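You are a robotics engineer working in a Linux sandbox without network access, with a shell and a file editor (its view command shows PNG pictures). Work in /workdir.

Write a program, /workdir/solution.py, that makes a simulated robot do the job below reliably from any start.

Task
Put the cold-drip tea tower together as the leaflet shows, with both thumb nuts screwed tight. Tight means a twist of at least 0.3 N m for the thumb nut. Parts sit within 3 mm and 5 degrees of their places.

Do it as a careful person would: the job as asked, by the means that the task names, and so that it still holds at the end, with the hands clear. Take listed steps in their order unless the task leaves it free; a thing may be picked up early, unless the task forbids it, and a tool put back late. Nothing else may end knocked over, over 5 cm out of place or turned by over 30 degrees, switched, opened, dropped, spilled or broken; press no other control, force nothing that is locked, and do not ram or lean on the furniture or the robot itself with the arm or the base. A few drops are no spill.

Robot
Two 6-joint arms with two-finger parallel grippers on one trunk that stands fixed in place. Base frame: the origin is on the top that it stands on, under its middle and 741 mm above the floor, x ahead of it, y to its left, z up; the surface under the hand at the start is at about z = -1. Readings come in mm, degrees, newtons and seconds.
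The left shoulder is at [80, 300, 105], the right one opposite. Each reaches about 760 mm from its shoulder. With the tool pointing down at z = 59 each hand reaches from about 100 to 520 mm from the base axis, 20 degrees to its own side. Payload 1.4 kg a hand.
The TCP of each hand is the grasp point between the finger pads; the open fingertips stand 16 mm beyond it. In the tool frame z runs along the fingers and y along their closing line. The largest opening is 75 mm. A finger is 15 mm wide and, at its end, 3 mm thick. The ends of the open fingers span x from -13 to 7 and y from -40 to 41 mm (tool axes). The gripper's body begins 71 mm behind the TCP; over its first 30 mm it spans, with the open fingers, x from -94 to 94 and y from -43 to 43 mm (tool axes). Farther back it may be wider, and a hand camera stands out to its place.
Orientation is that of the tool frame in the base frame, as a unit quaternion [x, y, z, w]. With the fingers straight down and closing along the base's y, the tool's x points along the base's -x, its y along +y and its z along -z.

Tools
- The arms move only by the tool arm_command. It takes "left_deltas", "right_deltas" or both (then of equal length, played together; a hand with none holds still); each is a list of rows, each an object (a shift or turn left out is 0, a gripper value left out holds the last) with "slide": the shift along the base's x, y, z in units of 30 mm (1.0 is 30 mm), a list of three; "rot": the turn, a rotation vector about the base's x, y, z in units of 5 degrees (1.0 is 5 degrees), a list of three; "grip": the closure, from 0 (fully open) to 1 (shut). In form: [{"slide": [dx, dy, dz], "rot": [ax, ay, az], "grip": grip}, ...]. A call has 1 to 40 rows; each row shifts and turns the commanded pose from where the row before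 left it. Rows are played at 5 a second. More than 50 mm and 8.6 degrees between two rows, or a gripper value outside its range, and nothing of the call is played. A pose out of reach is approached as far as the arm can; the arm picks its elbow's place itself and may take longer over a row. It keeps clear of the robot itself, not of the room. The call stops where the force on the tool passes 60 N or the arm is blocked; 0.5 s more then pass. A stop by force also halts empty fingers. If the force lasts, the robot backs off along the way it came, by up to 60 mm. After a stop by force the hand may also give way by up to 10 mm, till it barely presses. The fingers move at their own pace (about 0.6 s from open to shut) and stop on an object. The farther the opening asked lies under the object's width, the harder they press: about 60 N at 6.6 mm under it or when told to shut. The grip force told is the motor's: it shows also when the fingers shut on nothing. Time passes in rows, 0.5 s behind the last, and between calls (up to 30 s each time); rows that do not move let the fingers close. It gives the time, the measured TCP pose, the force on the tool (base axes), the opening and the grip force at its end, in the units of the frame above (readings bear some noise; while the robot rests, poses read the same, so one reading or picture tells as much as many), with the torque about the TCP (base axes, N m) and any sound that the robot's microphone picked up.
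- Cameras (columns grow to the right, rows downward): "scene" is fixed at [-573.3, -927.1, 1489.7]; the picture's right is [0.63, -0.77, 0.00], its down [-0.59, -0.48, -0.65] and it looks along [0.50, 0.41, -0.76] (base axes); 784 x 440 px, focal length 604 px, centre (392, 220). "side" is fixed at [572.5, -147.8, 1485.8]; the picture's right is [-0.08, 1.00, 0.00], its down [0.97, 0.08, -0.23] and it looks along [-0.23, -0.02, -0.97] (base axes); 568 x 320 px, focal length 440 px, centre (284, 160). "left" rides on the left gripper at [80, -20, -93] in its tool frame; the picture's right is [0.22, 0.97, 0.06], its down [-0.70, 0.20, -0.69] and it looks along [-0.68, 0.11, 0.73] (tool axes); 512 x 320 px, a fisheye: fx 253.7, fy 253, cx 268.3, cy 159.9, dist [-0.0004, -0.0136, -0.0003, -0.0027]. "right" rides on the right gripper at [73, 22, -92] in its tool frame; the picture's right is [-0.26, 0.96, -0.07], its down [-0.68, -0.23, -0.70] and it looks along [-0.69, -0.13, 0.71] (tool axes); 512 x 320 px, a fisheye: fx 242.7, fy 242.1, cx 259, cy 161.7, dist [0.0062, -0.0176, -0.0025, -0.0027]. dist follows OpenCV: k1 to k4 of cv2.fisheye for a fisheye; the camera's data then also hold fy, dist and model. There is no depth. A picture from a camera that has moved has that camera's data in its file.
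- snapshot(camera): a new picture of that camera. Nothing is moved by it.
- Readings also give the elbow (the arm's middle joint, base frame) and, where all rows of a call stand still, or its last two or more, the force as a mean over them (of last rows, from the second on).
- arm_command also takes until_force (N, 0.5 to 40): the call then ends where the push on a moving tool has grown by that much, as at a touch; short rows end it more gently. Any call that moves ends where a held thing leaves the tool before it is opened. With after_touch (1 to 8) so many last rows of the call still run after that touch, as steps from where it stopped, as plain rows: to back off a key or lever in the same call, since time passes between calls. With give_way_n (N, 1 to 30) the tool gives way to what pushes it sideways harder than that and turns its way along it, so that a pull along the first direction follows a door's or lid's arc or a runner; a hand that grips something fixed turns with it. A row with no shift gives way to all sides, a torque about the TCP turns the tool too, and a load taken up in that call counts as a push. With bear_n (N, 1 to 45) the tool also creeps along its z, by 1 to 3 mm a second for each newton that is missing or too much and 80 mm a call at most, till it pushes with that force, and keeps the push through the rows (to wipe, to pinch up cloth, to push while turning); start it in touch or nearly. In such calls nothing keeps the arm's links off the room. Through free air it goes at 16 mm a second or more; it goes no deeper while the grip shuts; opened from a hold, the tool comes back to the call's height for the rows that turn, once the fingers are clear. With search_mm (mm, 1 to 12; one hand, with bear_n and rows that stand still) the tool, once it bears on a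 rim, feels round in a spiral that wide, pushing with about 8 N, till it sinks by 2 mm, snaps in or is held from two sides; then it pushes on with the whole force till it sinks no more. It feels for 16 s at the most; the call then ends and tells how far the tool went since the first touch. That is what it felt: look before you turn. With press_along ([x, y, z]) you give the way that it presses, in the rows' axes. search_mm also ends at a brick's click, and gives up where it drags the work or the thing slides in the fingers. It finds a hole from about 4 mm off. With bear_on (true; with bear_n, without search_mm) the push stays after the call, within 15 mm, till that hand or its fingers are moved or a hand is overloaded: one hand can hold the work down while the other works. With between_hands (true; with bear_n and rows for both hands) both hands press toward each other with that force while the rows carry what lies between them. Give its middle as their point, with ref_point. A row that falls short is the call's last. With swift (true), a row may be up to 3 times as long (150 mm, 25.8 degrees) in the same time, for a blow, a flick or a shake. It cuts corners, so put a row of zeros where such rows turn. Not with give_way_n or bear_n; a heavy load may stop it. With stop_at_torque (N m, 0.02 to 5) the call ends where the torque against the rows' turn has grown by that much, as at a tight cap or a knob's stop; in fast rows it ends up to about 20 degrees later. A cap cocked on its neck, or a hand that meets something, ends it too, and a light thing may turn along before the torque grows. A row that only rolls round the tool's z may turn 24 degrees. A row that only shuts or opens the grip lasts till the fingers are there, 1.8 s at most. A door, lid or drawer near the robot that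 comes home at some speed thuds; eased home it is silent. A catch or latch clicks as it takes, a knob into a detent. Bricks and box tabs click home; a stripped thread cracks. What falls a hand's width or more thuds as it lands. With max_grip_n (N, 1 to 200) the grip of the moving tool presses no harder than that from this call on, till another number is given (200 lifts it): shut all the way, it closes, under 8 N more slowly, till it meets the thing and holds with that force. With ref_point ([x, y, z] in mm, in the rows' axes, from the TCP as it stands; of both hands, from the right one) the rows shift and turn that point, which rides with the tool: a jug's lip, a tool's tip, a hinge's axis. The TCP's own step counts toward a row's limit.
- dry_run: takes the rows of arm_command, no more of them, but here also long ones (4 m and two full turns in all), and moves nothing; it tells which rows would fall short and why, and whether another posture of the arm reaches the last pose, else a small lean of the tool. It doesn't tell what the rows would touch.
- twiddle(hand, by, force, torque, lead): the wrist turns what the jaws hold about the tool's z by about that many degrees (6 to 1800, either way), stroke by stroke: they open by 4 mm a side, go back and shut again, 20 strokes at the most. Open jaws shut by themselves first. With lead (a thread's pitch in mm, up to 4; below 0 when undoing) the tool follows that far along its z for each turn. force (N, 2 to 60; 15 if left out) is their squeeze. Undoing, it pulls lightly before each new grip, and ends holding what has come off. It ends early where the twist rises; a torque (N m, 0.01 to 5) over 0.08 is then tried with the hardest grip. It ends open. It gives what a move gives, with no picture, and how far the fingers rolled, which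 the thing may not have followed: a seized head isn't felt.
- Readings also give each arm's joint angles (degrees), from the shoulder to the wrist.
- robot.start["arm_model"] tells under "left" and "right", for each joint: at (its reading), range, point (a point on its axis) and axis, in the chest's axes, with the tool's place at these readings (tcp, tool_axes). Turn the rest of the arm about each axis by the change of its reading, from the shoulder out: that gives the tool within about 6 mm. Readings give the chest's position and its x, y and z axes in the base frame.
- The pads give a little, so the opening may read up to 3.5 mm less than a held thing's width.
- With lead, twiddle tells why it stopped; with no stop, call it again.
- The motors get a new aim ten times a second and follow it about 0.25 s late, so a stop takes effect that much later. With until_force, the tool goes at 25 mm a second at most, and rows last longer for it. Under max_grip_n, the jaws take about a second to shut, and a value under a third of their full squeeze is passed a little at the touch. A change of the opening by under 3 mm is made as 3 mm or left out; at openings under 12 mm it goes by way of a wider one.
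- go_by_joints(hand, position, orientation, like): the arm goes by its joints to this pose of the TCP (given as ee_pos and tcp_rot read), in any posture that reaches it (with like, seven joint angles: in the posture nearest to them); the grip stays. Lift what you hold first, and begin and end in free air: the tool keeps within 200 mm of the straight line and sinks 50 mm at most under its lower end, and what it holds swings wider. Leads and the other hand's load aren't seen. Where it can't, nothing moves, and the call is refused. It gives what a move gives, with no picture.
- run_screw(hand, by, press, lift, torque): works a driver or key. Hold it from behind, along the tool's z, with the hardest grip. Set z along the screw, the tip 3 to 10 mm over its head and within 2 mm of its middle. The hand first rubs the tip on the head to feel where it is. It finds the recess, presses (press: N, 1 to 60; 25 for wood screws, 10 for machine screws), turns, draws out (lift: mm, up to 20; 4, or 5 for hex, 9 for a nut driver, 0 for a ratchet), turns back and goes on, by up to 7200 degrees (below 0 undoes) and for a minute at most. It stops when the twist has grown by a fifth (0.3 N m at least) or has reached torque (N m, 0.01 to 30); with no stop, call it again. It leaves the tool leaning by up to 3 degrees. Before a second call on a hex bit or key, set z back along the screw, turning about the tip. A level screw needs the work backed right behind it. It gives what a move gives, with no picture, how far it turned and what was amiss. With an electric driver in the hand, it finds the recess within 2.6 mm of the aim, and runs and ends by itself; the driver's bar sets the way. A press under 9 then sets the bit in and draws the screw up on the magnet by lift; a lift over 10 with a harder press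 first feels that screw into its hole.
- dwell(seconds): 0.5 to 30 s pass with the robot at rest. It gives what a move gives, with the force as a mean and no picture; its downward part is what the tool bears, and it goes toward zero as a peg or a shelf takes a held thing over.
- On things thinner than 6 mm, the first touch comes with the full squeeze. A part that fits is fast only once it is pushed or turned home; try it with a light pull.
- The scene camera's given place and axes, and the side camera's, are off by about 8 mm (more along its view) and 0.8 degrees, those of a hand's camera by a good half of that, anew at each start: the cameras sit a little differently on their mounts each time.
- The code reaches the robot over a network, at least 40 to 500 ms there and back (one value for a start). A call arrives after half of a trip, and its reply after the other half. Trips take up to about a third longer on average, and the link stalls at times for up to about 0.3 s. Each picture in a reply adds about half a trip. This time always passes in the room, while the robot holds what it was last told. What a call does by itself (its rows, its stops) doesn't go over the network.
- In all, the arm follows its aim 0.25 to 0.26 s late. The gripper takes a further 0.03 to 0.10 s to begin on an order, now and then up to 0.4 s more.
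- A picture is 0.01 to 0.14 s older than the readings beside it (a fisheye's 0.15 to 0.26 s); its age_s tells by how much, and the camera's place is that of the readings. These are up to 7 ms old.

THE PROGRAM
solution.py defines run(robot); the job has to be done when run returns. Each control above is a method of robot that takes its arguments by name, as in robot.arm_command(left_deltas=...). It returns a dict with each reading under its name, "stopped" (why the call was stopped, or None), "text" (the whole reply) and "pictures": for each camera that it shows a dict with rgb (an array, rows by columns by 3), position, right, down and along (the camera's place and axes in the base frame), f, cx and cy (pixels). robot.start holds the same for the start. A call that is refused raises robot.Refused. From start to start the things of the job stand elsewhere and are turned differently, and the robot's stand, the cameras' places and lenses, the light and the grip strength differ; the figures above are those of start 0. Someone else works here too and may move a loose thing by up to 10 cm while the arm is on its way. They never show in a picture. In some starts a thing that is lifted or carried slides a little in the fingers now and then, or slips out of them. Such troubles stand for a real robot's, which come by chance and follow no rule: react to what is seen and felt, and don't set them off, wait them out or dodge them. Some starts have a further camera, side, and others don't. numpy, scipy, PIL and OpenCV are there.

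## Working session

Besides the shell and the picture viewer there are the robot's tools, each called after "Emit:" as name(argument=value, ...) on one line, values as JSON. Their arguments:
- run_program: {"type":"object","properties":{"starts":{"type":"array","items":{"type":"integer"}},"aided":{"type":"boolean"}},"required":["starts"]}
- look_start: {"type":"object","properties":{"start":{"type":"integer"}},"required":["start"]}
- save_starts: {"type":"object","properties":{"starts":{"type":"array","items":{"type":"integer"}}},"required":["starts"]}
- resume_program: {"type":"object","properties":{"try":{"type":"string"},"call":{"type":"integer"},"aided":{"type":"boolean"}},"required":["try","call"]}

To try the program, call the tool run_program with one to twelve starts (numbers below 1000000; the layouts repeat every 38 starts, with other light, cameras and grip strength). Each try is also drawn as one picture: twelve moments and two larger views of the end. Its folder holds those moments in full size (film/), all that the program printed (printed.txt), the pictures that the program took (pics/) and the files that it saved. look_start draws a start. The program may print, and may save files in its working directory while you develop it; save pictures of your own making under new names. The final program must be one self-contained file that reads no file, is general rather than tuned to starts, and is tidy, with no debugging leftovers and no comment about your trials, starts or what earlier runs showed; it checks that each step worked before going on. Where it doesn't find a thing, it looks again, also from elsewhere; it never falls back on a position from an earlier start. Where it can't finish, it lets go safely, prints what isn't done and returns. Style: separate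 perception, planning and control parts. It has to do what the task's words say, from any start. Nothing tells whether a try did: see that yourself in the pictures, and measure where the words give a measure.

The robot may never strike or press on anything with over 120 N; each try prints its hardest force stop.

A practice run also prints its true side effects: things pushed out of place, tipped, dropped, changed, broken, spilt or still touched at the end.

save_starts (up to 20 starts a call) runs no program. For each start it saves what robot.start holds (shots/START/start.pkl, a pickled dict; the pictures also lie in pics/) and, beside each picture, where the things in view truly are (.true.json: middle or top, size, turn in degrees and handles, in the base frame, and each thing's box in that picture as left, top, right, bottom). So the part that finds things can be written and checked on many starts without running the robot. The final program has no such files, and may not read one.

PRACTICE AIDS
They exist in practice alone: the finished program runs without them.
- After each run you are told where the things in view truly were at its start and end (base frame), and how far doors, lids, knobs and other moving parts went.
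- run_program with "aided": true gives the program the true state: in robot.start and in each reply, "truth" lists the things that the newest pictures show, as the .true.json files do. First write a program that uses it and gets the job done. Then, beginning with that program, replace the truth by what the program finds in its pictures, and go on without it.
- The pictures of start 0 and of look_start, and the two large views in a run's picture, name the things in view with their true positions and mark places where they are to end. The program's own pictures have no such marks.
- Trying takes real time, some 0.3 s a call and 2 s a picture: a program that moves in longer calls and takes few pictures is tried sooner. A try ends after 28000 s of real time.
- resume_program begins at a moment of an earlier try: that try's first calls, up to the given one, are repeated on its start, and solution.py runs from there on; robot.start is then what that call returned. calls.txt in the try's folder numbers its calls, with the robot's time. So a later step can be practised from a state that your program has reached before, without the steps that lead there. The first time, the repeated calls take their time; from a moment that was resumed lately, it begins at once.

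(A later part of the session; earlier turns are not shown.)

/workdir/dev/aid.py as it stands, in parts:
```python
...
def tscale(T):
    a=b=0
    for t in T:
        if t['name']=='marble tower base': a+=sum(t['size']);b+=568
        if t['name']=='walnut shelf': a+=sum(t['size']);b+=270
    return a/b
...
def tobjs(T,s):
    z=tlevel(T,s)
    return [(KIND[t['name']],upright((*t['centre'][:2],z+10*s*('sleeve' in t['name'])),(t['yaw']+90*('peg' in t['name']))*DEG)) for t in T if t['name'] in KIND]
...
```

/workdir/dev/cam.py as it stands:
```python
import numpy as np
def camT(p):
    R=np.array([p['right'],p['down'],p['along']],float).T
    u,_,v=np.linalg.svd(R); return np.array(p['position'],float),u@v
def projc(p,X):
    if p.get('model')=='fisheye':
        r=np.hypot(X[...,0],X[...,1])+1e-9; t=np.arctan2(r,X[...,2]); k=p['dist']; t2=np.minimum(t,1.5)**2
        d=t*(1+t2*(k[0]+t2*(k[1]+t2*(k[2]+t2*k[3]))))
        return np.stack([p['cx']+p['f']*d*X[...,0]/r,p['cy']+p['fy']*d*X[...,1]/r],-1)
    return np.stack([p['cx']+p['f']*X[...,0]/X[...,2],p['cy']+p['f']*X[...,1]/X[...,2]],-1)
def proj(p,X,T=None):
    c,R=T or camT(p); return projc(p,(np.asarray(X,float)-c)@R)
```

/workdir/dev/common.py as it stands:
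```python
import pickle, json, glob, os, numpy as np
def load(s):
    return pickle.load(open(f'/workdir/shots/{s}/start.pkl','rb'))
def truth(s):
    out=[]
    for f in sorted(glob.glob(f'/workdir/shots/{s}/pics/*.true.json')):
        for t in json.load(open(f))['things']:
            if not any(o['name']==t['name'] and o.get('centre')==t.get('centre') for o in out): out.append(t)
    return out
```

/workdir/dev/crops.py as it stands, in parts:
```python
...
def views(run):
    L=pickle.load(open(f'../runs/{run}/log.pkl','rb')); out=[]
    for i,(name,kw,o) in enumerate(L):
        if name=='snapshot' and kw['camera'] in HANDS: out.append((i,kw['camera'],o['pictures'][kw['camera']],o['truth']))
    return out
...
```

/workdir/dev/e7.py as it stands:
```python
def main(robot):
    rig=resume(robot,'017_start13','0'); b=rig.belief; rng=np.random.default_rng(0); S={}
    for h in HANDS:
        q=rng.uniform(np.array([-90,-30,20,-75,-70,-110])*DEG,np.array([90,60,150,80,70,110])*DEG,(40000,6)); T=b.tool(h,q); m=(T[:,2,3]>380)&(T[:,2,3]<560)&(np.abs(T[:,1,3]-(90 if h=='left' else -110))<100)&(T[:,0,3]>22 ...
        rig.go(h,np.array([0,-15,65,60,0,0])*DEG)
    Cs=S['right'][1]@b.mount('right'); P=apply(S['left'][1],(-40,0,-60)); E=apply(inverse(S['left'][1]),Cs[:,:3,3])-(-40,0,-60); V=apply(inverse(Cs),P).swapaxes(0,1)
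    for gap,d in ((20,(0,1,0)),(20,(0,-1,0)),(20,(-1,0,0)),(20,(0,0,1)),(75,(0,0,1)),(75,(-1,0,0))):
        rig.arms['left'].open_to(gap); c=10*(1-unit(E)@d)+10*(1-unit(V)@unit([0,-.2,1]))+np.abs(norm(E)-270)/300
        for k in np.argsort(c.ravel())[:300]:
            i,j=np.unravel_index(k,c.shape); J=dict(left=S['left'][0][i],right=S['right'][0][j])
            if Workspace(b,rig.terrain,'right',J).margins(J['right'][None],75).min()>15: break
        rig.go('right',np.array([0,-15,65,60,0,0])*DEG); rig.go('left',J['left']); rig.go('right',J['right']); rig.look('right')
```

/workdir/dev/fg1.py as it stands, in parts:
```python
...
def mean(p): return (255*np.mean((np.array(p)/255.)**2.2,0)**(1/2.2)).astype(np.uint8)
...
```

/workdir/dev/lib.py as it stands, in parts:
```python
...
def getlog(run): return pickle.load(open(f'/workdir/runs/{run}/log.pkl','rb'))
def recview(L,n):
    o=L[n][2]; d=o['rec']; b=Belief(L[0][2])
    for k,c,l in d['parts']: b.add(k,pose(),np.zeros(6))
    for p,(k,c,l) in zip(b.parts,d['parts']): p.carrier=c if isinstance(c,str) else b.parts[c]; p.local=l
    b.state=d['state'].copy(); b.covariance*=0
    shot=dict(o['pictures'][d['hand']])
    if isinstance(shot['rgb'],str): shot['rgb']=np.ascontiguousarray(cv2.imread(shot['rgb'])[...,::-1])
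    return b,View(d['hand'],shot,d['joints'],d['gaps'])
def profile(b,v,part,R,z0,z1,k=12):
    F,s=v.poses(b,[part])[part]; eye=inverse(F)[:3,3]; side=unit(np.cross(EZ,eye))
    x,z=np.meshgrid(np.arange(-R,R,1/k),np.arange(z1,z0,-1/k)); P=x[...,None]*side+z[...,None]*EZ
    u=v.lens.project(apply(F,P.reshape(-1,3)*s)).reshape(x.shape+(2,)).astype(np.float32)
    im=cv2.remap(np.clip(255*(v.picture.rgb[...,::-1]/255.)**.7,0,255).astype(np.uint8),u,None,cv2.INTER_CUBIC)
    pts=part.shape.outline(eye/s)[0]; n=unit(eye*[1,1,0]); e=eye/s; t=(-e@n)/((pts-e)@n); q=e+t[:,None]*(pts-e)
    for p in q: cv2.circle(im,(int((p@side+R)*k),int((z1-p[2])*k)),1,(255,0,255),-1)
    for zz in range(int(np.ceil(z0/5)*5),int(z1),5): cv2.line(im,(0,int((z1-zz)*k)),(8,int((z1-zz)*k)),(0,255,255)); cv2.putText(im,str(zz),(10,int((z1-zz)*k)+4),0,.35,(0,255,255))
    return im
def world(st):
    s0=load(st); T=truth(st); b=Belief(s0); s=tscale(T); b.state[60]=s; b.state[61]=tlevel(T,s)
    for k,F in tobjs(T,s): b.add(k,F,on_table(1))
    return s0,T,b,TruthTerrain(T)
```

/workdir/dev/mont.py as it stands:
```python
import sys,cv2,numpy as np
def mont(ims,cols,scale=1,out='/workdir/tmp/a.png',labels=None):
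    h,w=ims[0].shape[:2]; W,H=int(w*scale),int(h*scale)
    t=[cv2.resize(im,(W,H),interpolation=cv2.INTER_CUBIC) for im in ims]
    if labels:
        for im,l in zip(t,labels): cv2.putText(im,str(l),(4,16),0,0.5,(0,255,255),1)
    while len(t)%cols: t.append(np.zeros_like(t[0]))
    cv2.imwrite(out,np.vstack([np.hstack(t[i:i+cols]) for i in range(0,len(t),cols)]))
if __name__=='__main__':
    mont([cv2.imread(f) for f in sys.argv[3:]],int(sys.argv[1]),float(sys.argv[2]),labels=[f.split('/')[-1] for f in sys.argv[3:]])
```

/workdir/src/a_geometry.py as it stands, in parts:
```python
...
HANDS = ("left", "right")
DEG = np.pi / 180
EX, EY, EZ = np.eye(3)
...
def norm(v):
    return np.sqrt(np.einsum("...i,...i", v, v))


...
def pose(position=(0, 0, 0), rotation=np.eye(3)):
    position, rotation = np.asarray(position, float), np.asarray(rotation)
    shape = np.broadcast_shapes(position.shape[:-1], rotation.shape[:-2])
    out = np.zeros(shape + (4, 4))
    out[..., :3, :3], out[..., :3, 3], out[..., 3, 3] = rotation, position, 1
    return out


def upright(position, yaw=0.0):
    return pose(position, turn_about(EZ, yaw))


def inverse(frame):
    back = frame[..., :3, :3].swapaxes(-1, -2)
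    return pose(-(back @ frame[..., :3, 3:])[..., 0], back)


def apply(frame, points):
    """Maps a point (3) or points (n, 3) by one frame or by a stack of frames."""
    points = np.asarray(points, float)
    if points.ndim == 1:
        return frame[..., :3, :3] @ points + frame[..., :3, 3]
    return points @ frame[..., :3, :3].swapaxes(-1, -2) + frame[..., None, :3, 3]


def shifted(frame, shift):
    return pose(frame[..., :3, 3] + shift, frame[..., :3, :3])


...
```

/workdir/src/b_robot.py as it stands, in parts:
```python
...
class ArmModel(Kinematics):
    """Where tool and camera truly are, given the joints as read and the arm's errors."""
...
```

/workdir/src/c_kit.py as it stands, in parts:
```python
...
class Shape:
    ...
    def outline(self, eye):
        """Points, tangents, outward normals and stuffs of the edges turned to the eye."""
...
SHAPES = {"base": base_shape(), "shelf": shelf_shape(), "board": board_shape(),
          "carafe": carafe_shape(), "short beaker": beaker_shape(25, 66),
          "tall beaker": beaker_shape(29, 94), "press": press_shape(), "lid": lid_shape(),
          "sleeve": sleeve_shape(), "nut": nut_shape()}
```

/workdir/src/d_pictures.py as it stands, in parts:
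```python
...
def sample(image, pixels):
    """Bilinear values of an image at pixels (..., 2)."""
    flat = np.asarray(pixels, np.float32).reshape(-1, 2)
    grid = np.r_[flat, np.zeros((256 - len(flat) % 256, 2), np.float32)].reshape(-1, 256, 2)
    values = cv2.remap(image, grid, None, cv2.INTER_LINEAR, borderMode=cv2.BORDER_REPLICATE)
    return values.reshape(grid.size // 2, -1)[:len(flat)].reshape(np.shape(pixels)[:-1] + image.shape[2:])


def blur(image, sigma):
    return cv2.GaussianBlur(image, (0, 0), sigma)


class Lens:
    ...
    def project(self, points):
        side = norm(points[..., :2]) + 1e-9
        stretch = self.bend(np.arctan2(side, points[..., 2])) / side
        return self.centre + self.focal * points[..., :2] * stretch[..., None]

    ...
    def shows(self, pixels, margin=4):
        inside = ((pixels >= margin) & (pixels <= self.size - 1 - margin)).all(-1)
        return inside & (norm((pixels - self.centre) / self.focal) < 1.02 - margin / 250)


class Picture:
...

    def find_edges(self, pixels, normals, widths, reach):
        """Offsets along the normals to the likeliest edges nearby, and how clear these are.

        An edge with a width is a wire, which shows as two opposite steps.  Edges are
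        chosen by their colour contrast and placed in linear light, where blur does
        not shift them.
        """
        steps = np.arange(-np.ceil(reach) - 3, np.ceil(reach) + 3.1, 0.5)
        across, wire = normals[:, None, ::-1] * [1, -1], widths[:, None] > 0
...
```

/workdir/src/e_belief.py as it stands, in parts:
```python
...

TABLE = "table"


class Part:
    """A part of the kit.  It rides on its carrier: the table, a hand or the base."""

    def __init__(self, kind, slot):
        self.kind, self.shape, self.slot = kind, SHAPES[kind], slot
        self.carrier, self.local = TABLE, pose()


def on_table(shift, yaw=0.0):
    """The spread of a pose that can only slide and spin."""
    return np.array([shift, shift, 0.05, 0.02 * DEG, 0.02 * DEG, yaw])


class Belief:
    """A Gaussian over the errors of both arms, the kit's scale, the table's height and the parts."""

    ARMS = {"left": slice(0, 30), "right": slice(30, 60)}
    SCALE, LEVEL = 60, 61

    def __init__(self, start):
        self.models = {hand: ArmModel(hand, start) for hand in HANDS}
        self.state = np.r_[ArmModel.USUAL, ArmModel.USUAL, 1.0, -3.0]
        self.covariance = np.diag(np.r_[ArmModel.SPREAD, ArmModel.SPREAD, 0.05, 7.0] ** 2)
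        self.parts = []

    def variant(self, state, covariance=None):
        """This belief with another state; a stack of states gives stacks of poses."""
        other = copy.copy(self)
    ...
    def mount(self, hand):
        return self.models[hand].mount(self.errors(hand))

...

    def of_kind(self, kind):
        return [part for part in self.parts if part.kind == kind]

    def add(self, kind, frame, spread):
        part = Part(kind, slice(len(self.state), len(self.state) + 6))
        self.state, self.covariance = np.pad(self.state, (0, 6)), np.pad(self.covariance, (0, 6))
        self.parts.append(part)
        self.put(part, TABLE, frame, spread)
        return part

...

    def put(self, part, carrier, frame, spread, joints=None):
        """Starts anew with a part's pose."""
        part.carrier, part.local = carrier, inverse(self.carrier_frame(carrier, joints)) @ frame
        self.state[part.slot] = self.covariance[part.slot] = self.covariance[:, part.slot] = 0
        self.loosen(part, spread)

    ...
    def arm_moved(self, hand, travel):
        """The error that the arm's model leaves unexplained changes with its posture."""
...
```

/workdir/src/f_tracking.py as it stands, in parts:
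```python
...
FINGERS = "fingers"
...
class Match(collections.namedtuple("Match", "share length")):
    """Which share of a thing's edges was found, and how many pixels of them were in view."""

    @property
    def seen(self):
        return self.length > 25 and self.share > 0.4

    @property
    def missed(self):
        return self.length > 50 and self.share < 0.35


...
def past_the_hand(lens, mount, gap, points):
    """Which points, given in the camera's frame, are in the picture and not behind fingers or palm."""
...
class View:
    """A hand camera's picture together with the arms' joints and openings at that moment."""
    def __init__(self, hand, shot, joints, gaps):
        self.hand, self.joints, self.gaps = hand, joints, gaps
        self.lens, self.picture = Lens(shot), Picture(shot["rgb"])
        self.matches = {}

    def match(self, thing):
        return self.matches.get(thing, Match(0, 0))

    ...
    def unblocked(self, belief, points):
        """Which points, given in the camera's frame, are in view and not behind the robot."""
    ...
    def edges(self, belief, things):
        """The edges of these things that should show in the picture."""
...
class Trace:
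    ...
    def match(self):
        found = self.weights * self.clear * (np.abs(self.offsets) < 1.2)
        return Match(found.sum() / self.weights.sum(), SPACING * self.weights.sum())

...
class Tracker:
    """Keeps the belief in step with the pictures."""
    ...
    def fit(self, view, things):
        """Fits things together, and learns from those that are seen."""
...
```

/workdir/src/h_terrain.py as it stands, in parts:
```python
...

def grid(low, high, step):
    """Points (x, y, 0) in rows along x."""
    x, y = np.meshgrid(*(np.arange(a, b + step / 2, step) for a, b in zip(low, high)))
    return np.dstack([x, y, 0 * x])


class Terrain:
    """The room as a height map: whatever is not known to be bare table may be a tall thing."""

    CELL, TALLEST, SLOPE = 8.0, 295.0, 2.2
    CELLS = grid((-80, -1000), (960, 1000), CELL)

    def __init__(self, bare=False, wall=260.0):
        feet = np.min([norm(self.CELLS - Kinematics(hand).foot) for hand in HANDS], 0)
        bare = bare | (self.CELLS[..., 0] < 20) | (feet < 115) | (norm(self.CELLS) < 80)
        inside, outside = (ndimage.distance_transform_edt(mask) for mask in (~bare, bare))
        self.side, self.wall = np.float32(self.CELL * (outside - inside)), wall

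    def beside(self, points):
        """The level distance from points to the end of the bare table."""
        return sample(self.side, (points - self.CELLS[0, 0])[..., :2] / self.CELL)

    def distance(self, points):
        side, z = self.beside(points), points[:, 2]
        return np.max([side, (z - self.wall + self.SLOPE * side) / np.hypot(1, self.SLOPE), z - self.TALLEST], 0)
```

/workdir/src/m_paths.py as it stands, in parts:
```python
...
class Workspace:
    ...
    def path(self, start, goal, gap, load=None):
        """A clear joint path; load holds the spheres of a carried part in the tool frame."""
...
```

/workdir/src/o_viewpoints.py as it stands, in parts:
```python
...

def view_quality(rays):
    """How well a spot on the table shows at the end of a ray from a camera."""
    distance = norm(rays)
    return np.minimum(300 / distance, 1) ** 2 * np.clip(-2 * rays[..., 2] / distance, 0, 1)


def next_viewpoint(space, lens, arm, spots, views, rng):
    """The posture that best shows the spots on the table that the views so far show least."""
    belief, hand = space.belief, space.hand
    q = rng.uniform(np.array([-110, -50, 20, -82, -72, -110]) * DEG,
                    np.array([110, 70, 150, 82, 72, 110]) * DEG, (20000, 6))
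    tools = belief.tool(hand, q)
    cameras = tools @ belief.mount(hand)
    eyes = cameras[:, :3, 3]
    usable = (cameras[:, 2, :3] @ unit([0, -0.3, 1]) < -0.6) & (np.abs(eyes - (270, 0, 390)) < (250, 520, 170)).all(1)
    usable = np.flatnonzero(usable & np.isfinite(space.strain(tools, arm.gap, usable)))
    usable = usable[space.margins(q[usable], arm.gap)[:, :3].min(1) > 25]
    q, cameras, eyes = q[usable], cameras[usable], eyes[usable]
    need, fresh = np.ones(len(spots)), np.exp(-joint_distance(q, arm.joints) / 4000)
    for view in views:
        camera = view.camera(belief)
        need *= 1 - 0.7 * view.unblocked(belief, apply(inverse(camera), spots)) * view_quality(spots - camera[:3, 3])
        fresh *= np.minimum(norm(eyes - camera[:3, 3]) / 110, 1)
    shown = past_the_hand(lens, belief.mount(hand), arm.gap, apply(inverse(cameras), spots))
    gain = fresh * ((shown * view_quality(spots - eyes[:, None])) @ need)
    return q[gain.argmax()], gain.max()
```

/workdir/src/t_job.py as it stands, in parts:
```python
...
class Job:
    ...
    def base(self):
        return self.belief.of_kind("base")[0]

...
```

View /workdir/tmp/a.png

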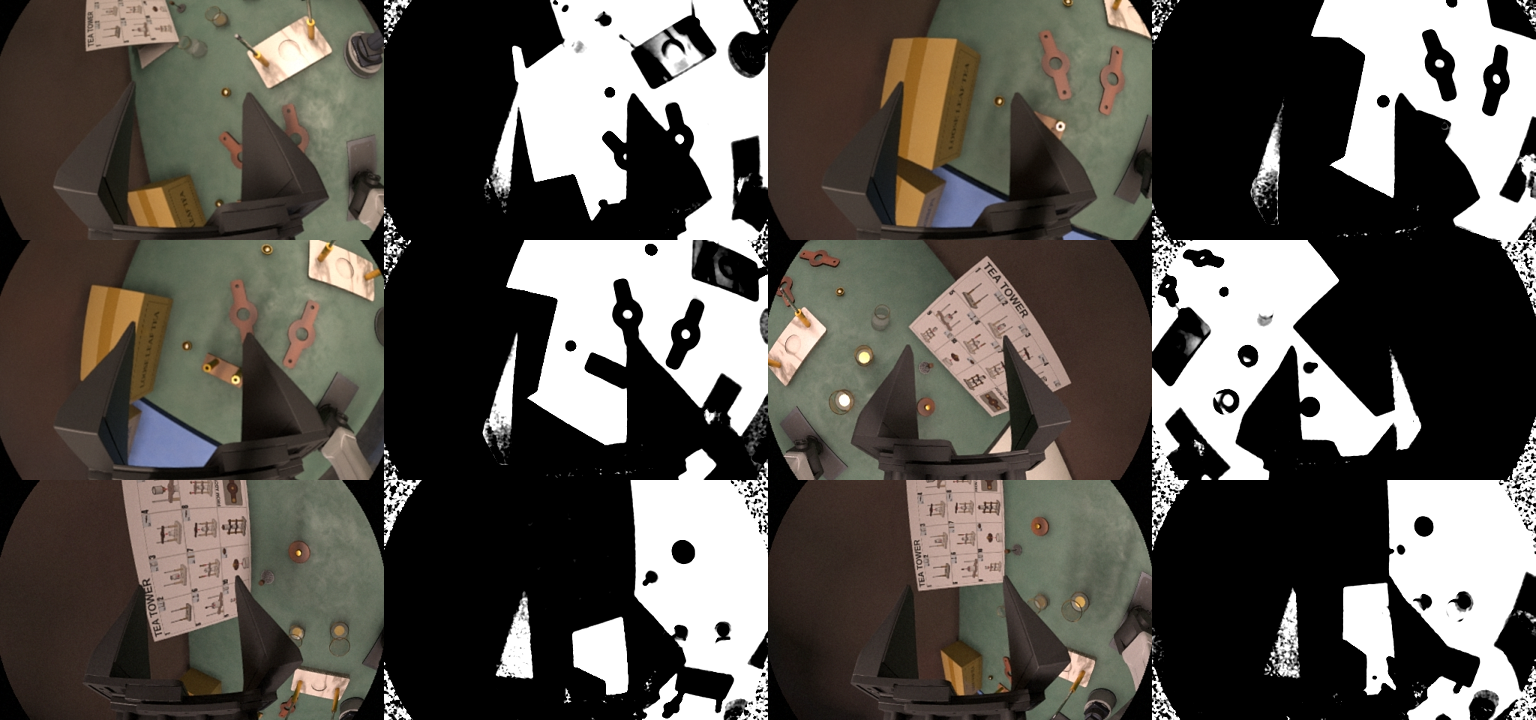

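```bash
cd /workdir; cp -r src src_old; python - <<'E'
import re
p='src/e_belief.py'; s=open(p).read()
s=s.replace('''TABLE = "table"


class Part:
    """A part of the kit.  It rides on its carrier: the table, a hand or the base."""

    def __init__(self, kind, slot):
        self.kind, self.shape, self.slot = kind, SHAPES[kind], slot
        self.carrier, self.local = TABLE, pose()
''','''TABLE = "table"
KIT = ["base", "shelf", "shelf", "board", "sleeve", "sleeve", "lid", "tall beaker", "short beaker",
       "press", "carafe", "nut", "nut"]


class Part:
    """A part of the kit.  Once located, it rides on a carrier: the table, a hand or the base."""

    def __init__(self, kind, first):
        self.kind, self.shape, self.slot = kind, SHAPES[kind], slice(first, first + 6)
        self.carrier, self.local = None, pose()

    @property
    def located(self):
        return self.carrier.located if isinstance(self.carrier, Part) else self.carrier is not None
''')
s=s.replace('''    SCALE, LEVEL = 60, 61
''','''    SCALE, LEVEL = 60, 61
    SPREAD = np.r_[ArmModel.SPREAD, ArmModel.SPREAD, 0.05, 7.0, np.zeros(6 * len(KIT))]
''')
s=s.replace('''        self.state = np.r_[ArmModel.USUAL, ArmModel.USUAL, 1.0, -3.0]
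        self.covariance = np.diag(np.r_[ArmModel.SPREAD, ArmModel.SPREAD, 0.05, 7.0] ** 2)
        self.parts = []
''','''        self.kit = [Part(kind, self.LEVEL + 1 + 6 * i) for i, kind in enumerate(KIT)]
        self.base = self.kit[0]
        self.state = np.r_[ArmModel.USUAL, ArmModel.USUAL, 1.0, -3.0, np.zeros(6 * len(KIT))]
        self.covariance = np.diag(self.SPREAD ** 2)
''')
a=s.index('    def of_kind'); b=s.index('    def put(')
s=s[:a]+s[b:]
s=s.replace('''    @property
    def scale(self):''','''    def saved(self):
        """A record of all that is believed, to go back to if a guess fails."""
        return self.state.copy(), self.covariance.copy(), [(part.carrier, part.local) for part in self.kit]

    def restore(self, record):
        self.state, self.covariance = record[0].copy(), record[1].copy()
        for part, placing in zip(self.kit, record[2]):
            part.carrier, part.local = placing

    @property
    def parts(self):
        return [part for part in self.kit if part.located]

    @property
    def scale(self):''')
open(p,'w').write(s)
p='src/d_pictures.py'; s=open(p).read()
s=s.replace('''    def find_edges(''','''    def greenness(self, grey, free):
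        """How much each pixel looks like the green table (0 to 1), given pixels that are grey."""
        colour = np.log(blur(self.rgb / np.float32(255), 1.0) + 0.02) @ self.MIX.T
        grey = sample(colour, grey)
        colour -= np.median(grey[grey[:, 0] >= np.median(grey[:, 0])], 0)
        green = -colour[..., 1] - 1.5 * np.maximum(np.abs(colour[..., 2]) - 0.12, 0)
        green *= self.rgb.max(2) < 225
        table = sample(green, free)
        usual = np.median(np.r_[table[table > 0.17], np.full(200, 0.35)])
        return np.clip((green / usual - 0.3) / 0.6, 0, 1).astype(np.float32)

    def find_edges(''')
open(p,'w').write(s)
p='dev/lib.py'; s=open(p).read()
a=s.index('def recview'); b=s.index('def profile')
s=s[:a]+'''def logview(L,n):
    o=L[n][2]; d=o['rec']; shot=dict(o['pictures'][d['hand']])
    if isinstance(shot['rgb'],str): shot['rgb']=np.ascontiguousarray(cv2.imread(shot['rgb'])[...,::-1])
    return View(d['hand'],shot,d['joints'],d['gaps'])
def recview(L,n):
    d=L[n][2]['rec']; b=Belief(L[0][2]); P=[]
    for k,c,l in d['parts']: P.append([p for p in b.kit if p.kind==k and p not in P][0])
    b.state[:62]=d['state'][:62]; b.covariance*=0
    for i,(p,(k,c,l)) in enumerate(zip(P,d['parts'])): p.carrier=P[c] if isinstance(c,int) else c; p.local=l; b.state[p.slot]=d['state'][62+6*i:68+6*i]
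    return b,logview(L,n)
'''+s[b:]
s=s.replace("for k,F in tobjs(T,s): b.add(k,F,on_table(1))","for k,F in tobjs(T,s): b.put([p for p in b.kit if p.kind==k and not p.located][0],TABLE,F,on_table(1))")
open(p,'w').write(s)
E
cat > src/g_finding.py <<'E'


# =============================================================================
# Perception: finding parts on the table
# =============================================================================

def grid(low, high, step):
    """Points (x, y, 0) in rows along x."""
    x, y = np.meshgrid(*(np.arange(a, b + step / 2, step) for a, b in zip(low, high)))
    return np.dstack([x, y, 0 * x])


CELL = 4.0
CELLS = grid((-80, -900), (800, 900), CELL)


def view_quality(rays):
    """How well a spot on the table shows at the end of a ray from a camera."""
    distance = norm(rays)
    return np.minimum(300 / distance, 1) ** 2 * np.clip(-2 * rays[..., 2] / distance, 0, 1)


def top_view(belief, view):
    """For each cell of the table, how green it looks and how well it is in view."""
    camera = view.camera(belief)
    if view.table is None:
        pixels = grid((0, 0), view.lens.size, 4)[..., :2]
        rays = view.lens.rays(pixels)
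        depth = (camera[2, 3] - belief.level) / np.maximum(-rays @ camera[2, :3], 0.1)
        free = view.unblocked(belief, rays * depth[..., None])
        hand = ~past_the_hand(view.lens, belief.mount(view.hand), view.gaps[view.hand], rays)
        hand = ndimage.binary_erosion(hand & view.lens.shows(pixels), iterations=3)
        view.table = view.picture.greenness(pixels[hand], pixels[free]), np.float32(free)
    green, free = view.table
    spots = CELLS + (belief.level + 8) * EZ
    pixels = view.lens.project(apply(inverse(camera), spots))
    return sample(green, pixels), (sample(free, pixels / 4) > 0.99) * view_quality(spots - camera[:3, 3])
E
python - <<'E'
p='/workdir/src/h_terrain.py'; s=open(p).read(); a=s.index('def grid'); b=s.index('class Terrain'); open(p,'w').write(s[:a]+s[b:])
p='/workdir/src/o_viewpoints.py'; s=open(p).read(); a=s.index('def view_quality'); b=s.index('def next_viewpoint'); open(p,'w').write(s[:a]+s[b:])
p='/workdir/src/f_tracking.py'; s=open(p).read(); s=s.replace("        self.matches = {}\n","        self.matches, self.table = {}, None\n"); open(p,'w').write(s)
E
cd dev; cat > g2.py <<'E'
from lib import *
ims=[]
for run in sys.argv[1:]:
    L=getlog('017_start'+run); N=[i for i,e in enumerate(L) if 'rec' in e[2]][:20]; b,_=recview(L,N[19]); t0=time.time()
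    g,w=np.array([top_view(b,logview(L,n)) for n in N[:10]]).swapaxes(0,1); print(time.time()-t0)
    G=(g*w).sum(0)/(w.sum(0)+1e-6); im=np.uint8(255*np.dstack([G,G,G])); im[w.sum(0)<.05]=(120,0,0); im[(w>0.05).sum(0)==1,0]=120; ims.append(im[30:-30,:200].transpose(1,0,2)[::-1,::-1].copy())
mont(ims,2,1.9)
E
python g2.py 3 7 11 12 13 14 16 18
```

```text
0.5455355644226074
0.48139166831970215
0.4432563781738281
0.43945956230163574
0.4925117492675781
0.5221033096313477
0.4663655757904053
0.45710253715515137
```

View /workdir/tmp/a.png

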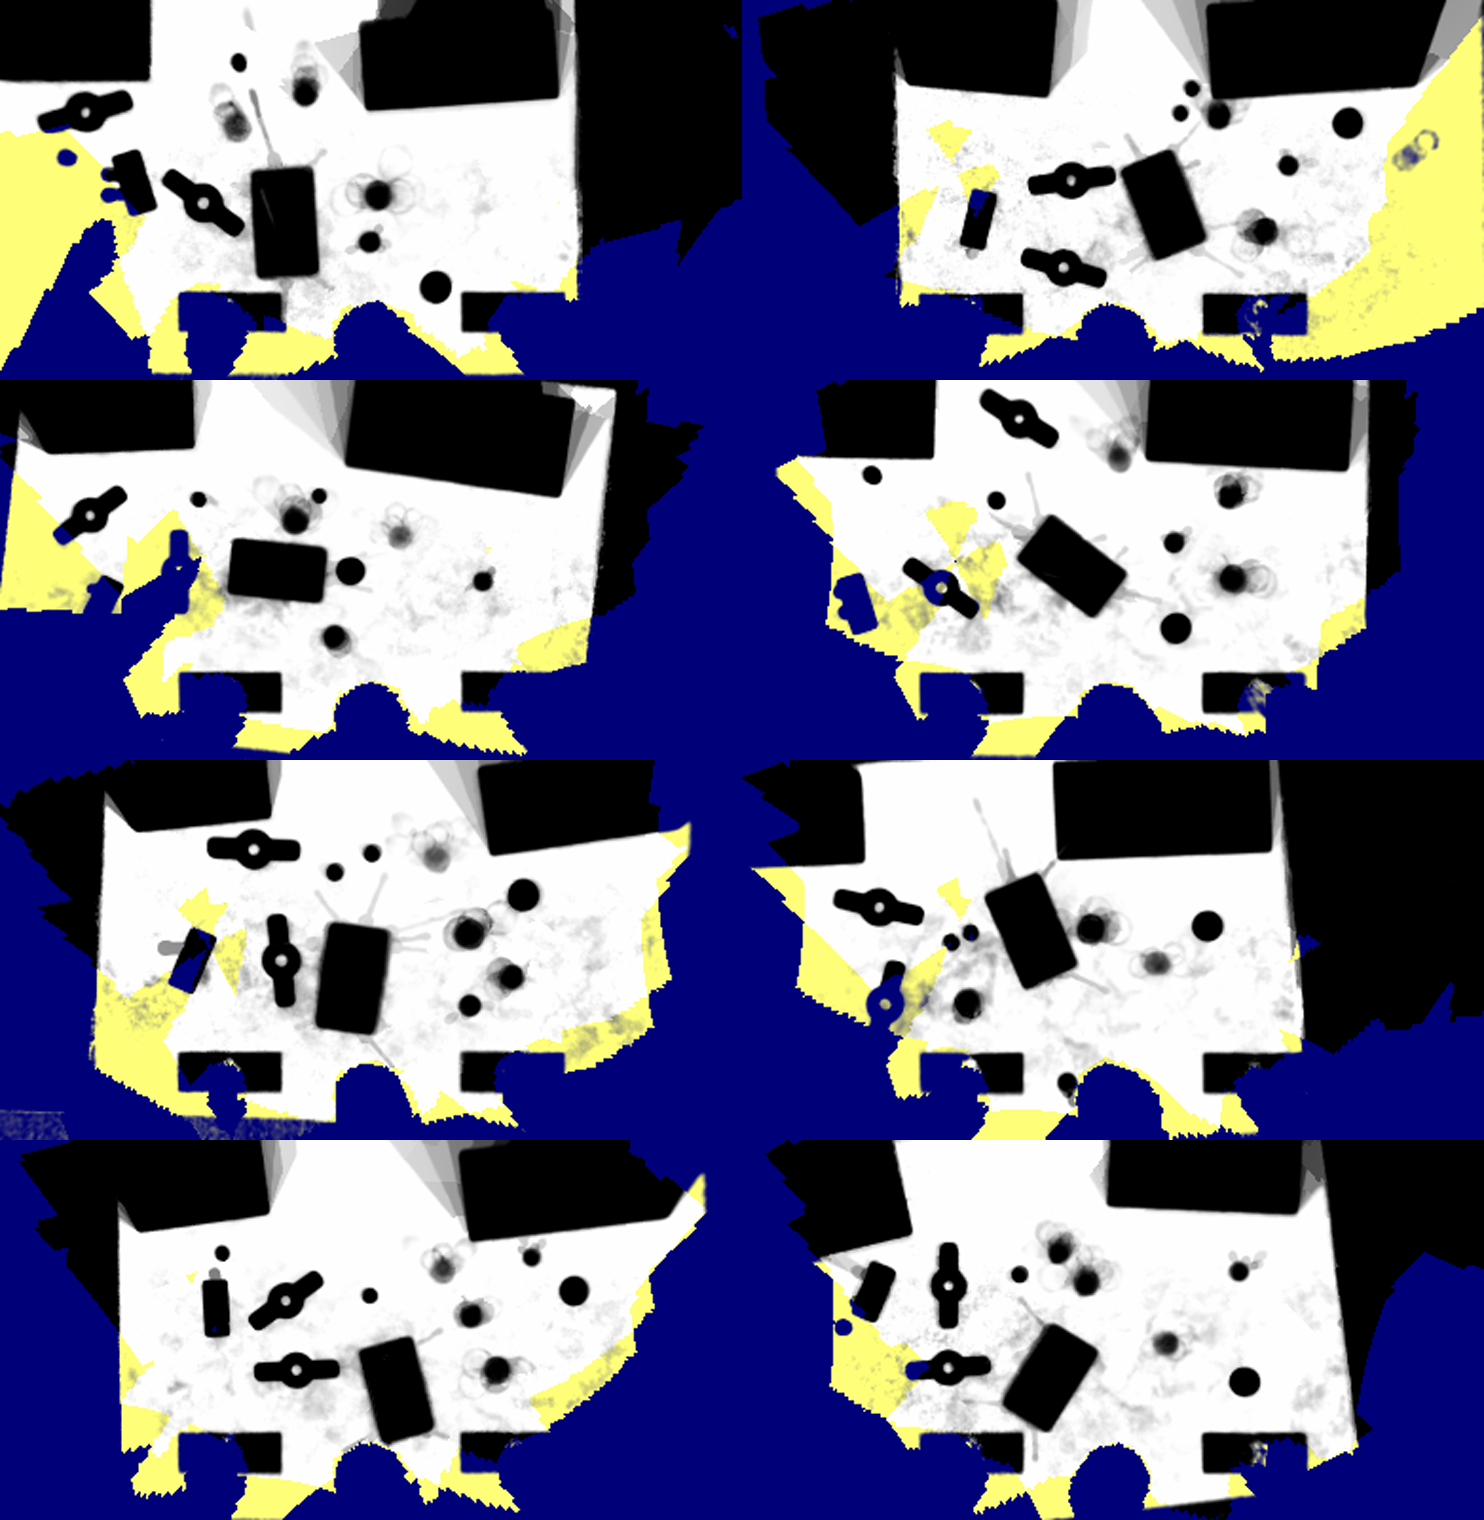

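```bash
cd /workdir; python - <<'E'
p='src/g_finding.py'; s=open(p).read()
s=s.replace('''CELLS = grid((-80, -900), (800, 900), CELL)
''','''CELLS = grid((-80, -900), (800, 900), CELL)
ARM_PLATES = (np.abs(CELLS[..., 0] - 60) < 44) & (np.abs(np.abs(CELLS[..., 1]) - 300) < 110)
PEGS = np.array([[x, 0, 10.0] for x in (-42, -14, 14, 42)])
''')
s=s.replace('''    return sample(green, pixels), (sample(free, pixels / 4) > 0.99) * view_quality(spots - camera[:3, 3])
''','''    shown = (sample(free, pixels / 4) > 0.99) & ~ARM_PLATES
    return sample(green, pixels), shown * view_quality(spots - camera[:3, 3])


def beside_parts(belief, parts, points):
    """The level distance from points on the table to the nearest of some parts that stand on it."""
    flat, best = points.reshape(-1, 3), np.inf
    for part in parts:
        frame = belief.frame(part)
        local = apply(inverse(frame), flat * [1, 1, 0] + (frame[2, 3] + 4) * EZ) / belief.scale
        best = np.minimum(best, belief.scale * part.shape.distance(local).reshape(points.shape[:-1]))
    return best + np.zeros(points.shape[:-1])


class Finder:
    """Looks for parts in a set of views: first as blots on the green table, then by their edges."""

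    def __init__(self, tracker, views):
        self.tracker, self.belief, self.views = tracker, tracker.belief, views
        greens, self.qualities = np.swapaxes([top_view(self.belief, view) for view in views], 0, 1)
        self.cover = self.qualities.sum(0)
        self.green = (greens * self.qualities).sum(0) / (self.cover + 1e-6)
        self.apart = beside_parts(self.belief, [p for p in self.belief.parts if p.carrier == TABLE], CELLS)

    def blots(self, outline, yaws, least, most):
        """Poses at which an outline, given as a distance function, fits a blot best."""
        known = np.float32((self.cover > 0.08) & (self.apart > 3))
        scores = []
        for yaw in yaws:
            around = apply(upright((0, 0, 4), -yaw), grid((-140, -140), (140, 140), CELL))
            away = outline(around.reshape(-1, 3) / self.belief.scale).reshape(around.shape[:2])
            means = []
            for mask, otherwise in ((away <= 0, 1), ((away > 4) & (away < 18), 0.3)):
                total, share = (cv2.filter2D(np.float32(image), -1, mask / mask.sum())
                                for image in (known * self.green, known))
                means.append((total + 0.4 * (1 - share) * otherwise) / (0.4 + 0.6 * share))
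            scores.append(means[1] ** 2 * (means[1] - means[0]))
        best = np.max(scores, 0) * (self.apart > 8)
        peaks = np.argwhere((best == ndimage.maximum_filter(best, 13)) & (best > least))
        peaks = sorted(map(tuple, peaks), key=lambda cell: -best[cell])[:most]
        return [upright(CELLS[cell] + self.belief.level * EZ, yaws[np.argmax(scores, 0)[cell]]) for cell in peaks]

    @functools.cached_property
    def round_blots(self):
        return self.blots(lambda points: np.interp(norm(points[:, :2]), [13, 22, 62], [0, 4, 44]), [0], 0.1, 10)

    def guesses(self, kind):
        if kind in ("base", "shelf", "board"):
            return self.blots(SHAPES[kind].distance, np.arange(0, 180, 4) * DEG, 0.15, 4)
        pegs = [shifted(self.belief.frame(part), self.belief.frame(part)[:3, :3] @ peg * self.belief.scale)
                for part in self.belief.parts if (part.kind, kind) == ("board", "sleeve") for peg in PEGS]
        return pegs + self.round_blots

    def try_at(self, part, frame):
        """Fits a part near a pose in the views that show it best; gives the share of edges found."""
        cell = np.round((frame[:2, 3] - CELLS[0, 0, :2]) / CELL).astype(int)
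        reach = int(part.shape.radius / CELL)
        (x0, y0), (x1, y1) = np.maximum(cell - reach, 0), cell + reach + 1
        quality = self.qualities[:, y0:y1, x0:x1].mean((1, 2))
        wide = part is self.belief.base
        self.belief.put(part, TABLE, frame, on_table(12 if wide else 4, 4 * DEG * (part.shape.radius > 50)))
        found = length = 0
        for i in np.argsort(-quality)[:min((quality > 0.03).sum(), 8 if wide else 3)]:
            view = self.views[i]
            view.matches.pop(part, None)
            self.belief.arm_moved(view.hand, np.inf)
            self.tracker.fit(view, [part])
            found, length = found + np.prod(view.match(part)), length + view.match(part).length
            if found < 0.25 * length - 10:
                break
        return found / (length + 25)

    def locate(self, parts):
        """Tries each missing kind at each guess, and keeps the best fits."""
        record, trials = self.belief.saved(), []
        for part in {part.kind: part for part in parts}.values():
            for frame in self.guesses(part.kind):
                trials.append((self.try_at(part, frame), part.kind, self.belief.frame(part)))
                self.belief.restore(record)
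        taken = []
        self.trials = trials
        for share, kind, frame in sorted(trials, key=lambda trial: -trial[0]):
            missing = [part for part in parts if part.kind == kind and not part.located]
            if share > 0.45 and missing and beside_parts(self.belief, taken, frame[:3, 3]) > 8:
                self.try_at(missing[0], frame)
                taken.append(missing[0])
''')
open(p,'w').write(s)
E
cd dev; cat > g3.py <<'E'
from lib import *
np.set_printoptions(precision=1)
def detect(L,N,verbose=True):
    s0=L[0][2]; T=s0['truth']; s=tscale(T); O=tobjs(T,s); b=Belief(s0); tr=Tracker(b); t0=time.time()
    J={h:b.models[h].rest_joints for h in HANDS}
    for h in HANDS: tr.fit(View(h,s0['pictures'][h],J,dict(left=75,right=75)),[FINGERS])
    V=[logview(L,n) for n in N]
    def near(F): k,G=min(O,key=lambda o:norm(o[1][:2,3]-F[:2,3])); return k,norm(G[:2,3]-F[:2,3])
    for group in (b.kit[:1],b.kit[1:4],b.kit[4:]):
        f=Finder(tr,V); f.locate(group)
        for k in dict.fromkeys(p.kind for p in group):
            R=[(sh,)+near(F) for sh,kk,F in f.trials if kk==k]; R.sort(reverse=True)
            print('  %-12s'%k,'found',sum(p.located for p in group if p.kind==k),' '.join('%.2f%s'%(sh,'*(%.0f)'%d if kk==k and d<(30 if k=='base' else 15) else ':'+kk[:3] if d<30 else '') for sh,kk,d in R[:5]))
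    print('time',time.time()-t0,'scale',b.scale,s); return b,V
if __name__=='__main__':
  for run in sys.argv[1:]:
    L=getlog('017_start'+run); N=[i for i,e in enumerate(L) if 'rec' in e[2]][:10]; print(run); detect(L,N)
E
python - <<'E'
import sys; sys.path.insert(0,'/workdir/dev')
from lib import *
X=[]
for st in range(38):
    T=truth(st); s=tscale(T); O=tobjs(T,s); B=[F for k,F in O if k=='board']
    if B: X+=[(inverse(B[0])@F)[:2,3]/s for k,F in O if k=='sleeve']
X=np.array(X); print(np.sort(np.abs(X[:,0])).round(0),X[:,1].std())
E
python g3.py 3 7 11 12
```

```text
[ 7.  8.  9. 11. 11. 11. 13. 14. 14. 14. 14. 14. 15. 16. 16. 17. 17. 17. 17. 18. 19. 19. 20. 20. 20. 20. 20. 20. 21. 21. 21. 22. 22. 22. 22. 22. 23. 23. 24. 25. 25. 26. 27. 27. 28. 28. 29. 30. 33.
 37. 38. 39. 40. 41. 41. 41. 42. 42. 44. 44. 45. 45. 46. 46. 47. 47. 47. 48. 48. 49. 49. 50. 52. 52.] 10.881707690459864
3
  base         found 0 0.17:sle 0.16 0.13:she 0.12
  shelf        found 2 0.89*(7) 0.66:she 0.23 0.20
  board        found 0 0.34 0.31:tal 0.27 0.25:lid
  sleeve       found 0 0.35:pre 0.26:sho 0.15 0.14 0.14
  lid          found 1 0.52:sho 0.28:pre 0.24 0.19 0.18
  tall beaker  found 0 0.17:sho 0.15:pre 0.13:nut 0.12:nut 0.07
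  short beaker found 0 0.41*(11) 0.19:pre 0.18:nut 0.15:nut 0.10
  press        found 1 0.84*(5) 0.34:sho 0.27 0.23 0.20
  carafe       found 0 0.23:sho 0.07:pre 0.03:nut 0.02:nut 0.02
  nut          found 2 0.54*(11) 0.51:sho 0.46:nut 0.37:pre 0.25
time 14.199286699295044 scale 1.0445532936170132 1.0379061371841156
7
  base         found 1 0.75*(1) 0.20:boa 0.17:she 0.16:she
  shelf        found 2 0.91*(1) 0.88*(0) 0.17:lid 0.17:boa
  board        found 1 0.84*(1) 0.20:tal 0.15:lid 0.12
  sleeve       found 2 0.78*(2) 0.59*(1) 0.35:pre 0.30:sho 0.28:boa
  lid          found 1 0.77*(9) 0.76*(5) 0.61:sho 0.37:car 0.32
  tall beaker  found 0 0.20:sho 0.17 0.15:nut 0.14:pre 0.14:lid
  short beaker found 1 0.47*(4) 0.24 0.23:lid 0.20:lid 0.16:pre
  press        found 1 0.81*(1) 0.41:sho 0.30:lid 0.30:sle 0.29
  carafe       found 0 0.38*(2) 0.24:sho 0.22:lid 0.20:lid 0.13:pre
  nut          found 2 0.82*(3) 0.75*(3) 0.60:sho 0.39:pre 0.31:lid
time 18.20570182800293 scale 0.9590991374020416 0.9548736462093863
11
  base         found 1 0.82*(0) 0.68*(4) 0.36 0.16:she
  shelf        found 2 0.88*(2) 0.77*(1) 0.22 0.12
  board        found 0 0.38 0.35 0.34 0.14:sho
  sleeve       found 0 0.38:pre 0.37 0.26:sho 0.22 0.21:car
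  lid          found 1 0.80*(5) 0.62:sho 0.47:car 0.32:pre 0.28:sle
  tall beaker  found 0 0.29:sho 0.22:lid 0.17:pre 0.14:nut 0.14:nut
  short beaker found 1 0.75*(3) 0.24:pre 0.17:car 0.15:nut 0.14:lid
  press        found 1 0.84*(1) 0.46:sho 0.33 0.31 0.30:lid
  carafe       found 1 0.60*(1) 0.37:sho 0.11:lid 0.06:pre 0.04
  nut          found 2 0.72*(0) 0.69*(1) 0.67:sho 0.38:pre 0.38
time 17.88751530647278 scale 0.9287661033791212 0.9296028880866426
12
  base         found 1 0.82*(1) 0.22:she 0.14:sle 0.11:she
  shelf        found 2 0.89*(1) 0.70*(2) 0.27:tal 0.20:lid
  board        found 1 0.51*(1) 0.31:tal 0.18:lid 0.15:sho
  sleeve       found 2 0.71*(6) 0.71*(1) 0.70*(2) 0.31:sho 0.30:sle
  lid          found 1 0.55:sho 0.41:car 0.38:pre 0.30 0.22
  tall beaker  found 0 0.24:sho 0.20:nut 0.17:pre 0.17:nut 0.14:car
  short beaker found 0 0.53*(4) 0.27:pre 0.21:nut 0.19:nut 0.17:car
  press        found 1 0.85*(1) 0.45:sho 0.35:car 0.32 0.28:nut
  carafe       found 0 0.44*(1) 0.24:sho 0.16:pre 0.06 0.05:nut
  nut          found 2 0.83*(1) 0.66*(1) 0.58:sho 0.42:pre 0.34:car
time 17.102229356765747 scale 0.9579006553548803 0.9557761732851986
```

```bash
cd /workdir/dev; cat > g4.py <<'E'
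from lib import *
ims=[]
for run in sys.argv[1:]:
    L=getlog('017_start'+run); N=[i for i,e in enumerate(L) if 'rec' in e[2]][:10]; s0=L[0][2]; b=Belief(s0); tr=Tracker(b); J={h:b.models[h].rest_joints for h in HANDS}
    for h in HANDS: tr.fit(View(h,s0['pictures'][h],J,dict(left=75,right=75)),[FINGERS])
    V=[logview(L,n) for n in N]
    for VV in (V,V[:5],V[5:]):
        f=Finder(tr,VV); G=f.green; im=np.uint8(255*np.dstack([G,G,G])); im[f.cover<.08]=(120,0,0)
        for i,F in enumerate(f.guesses('base')): cv2.polylines(im,[np.int32((apply(F,np.array([[105,60,0],[-105,60,0],[-105,-60,0],[105,-60,0]]))-CELLS[0,0])[:,:2]/CELL)],1,(0,60*i,255))
        ims.append(im[60:-60,:200].transpose(1,0,2)[::-1,::-1].copy())
mont(ims,3,1.5)
E
python g4.py 3 13 14 18
```

```text
(no output)
```

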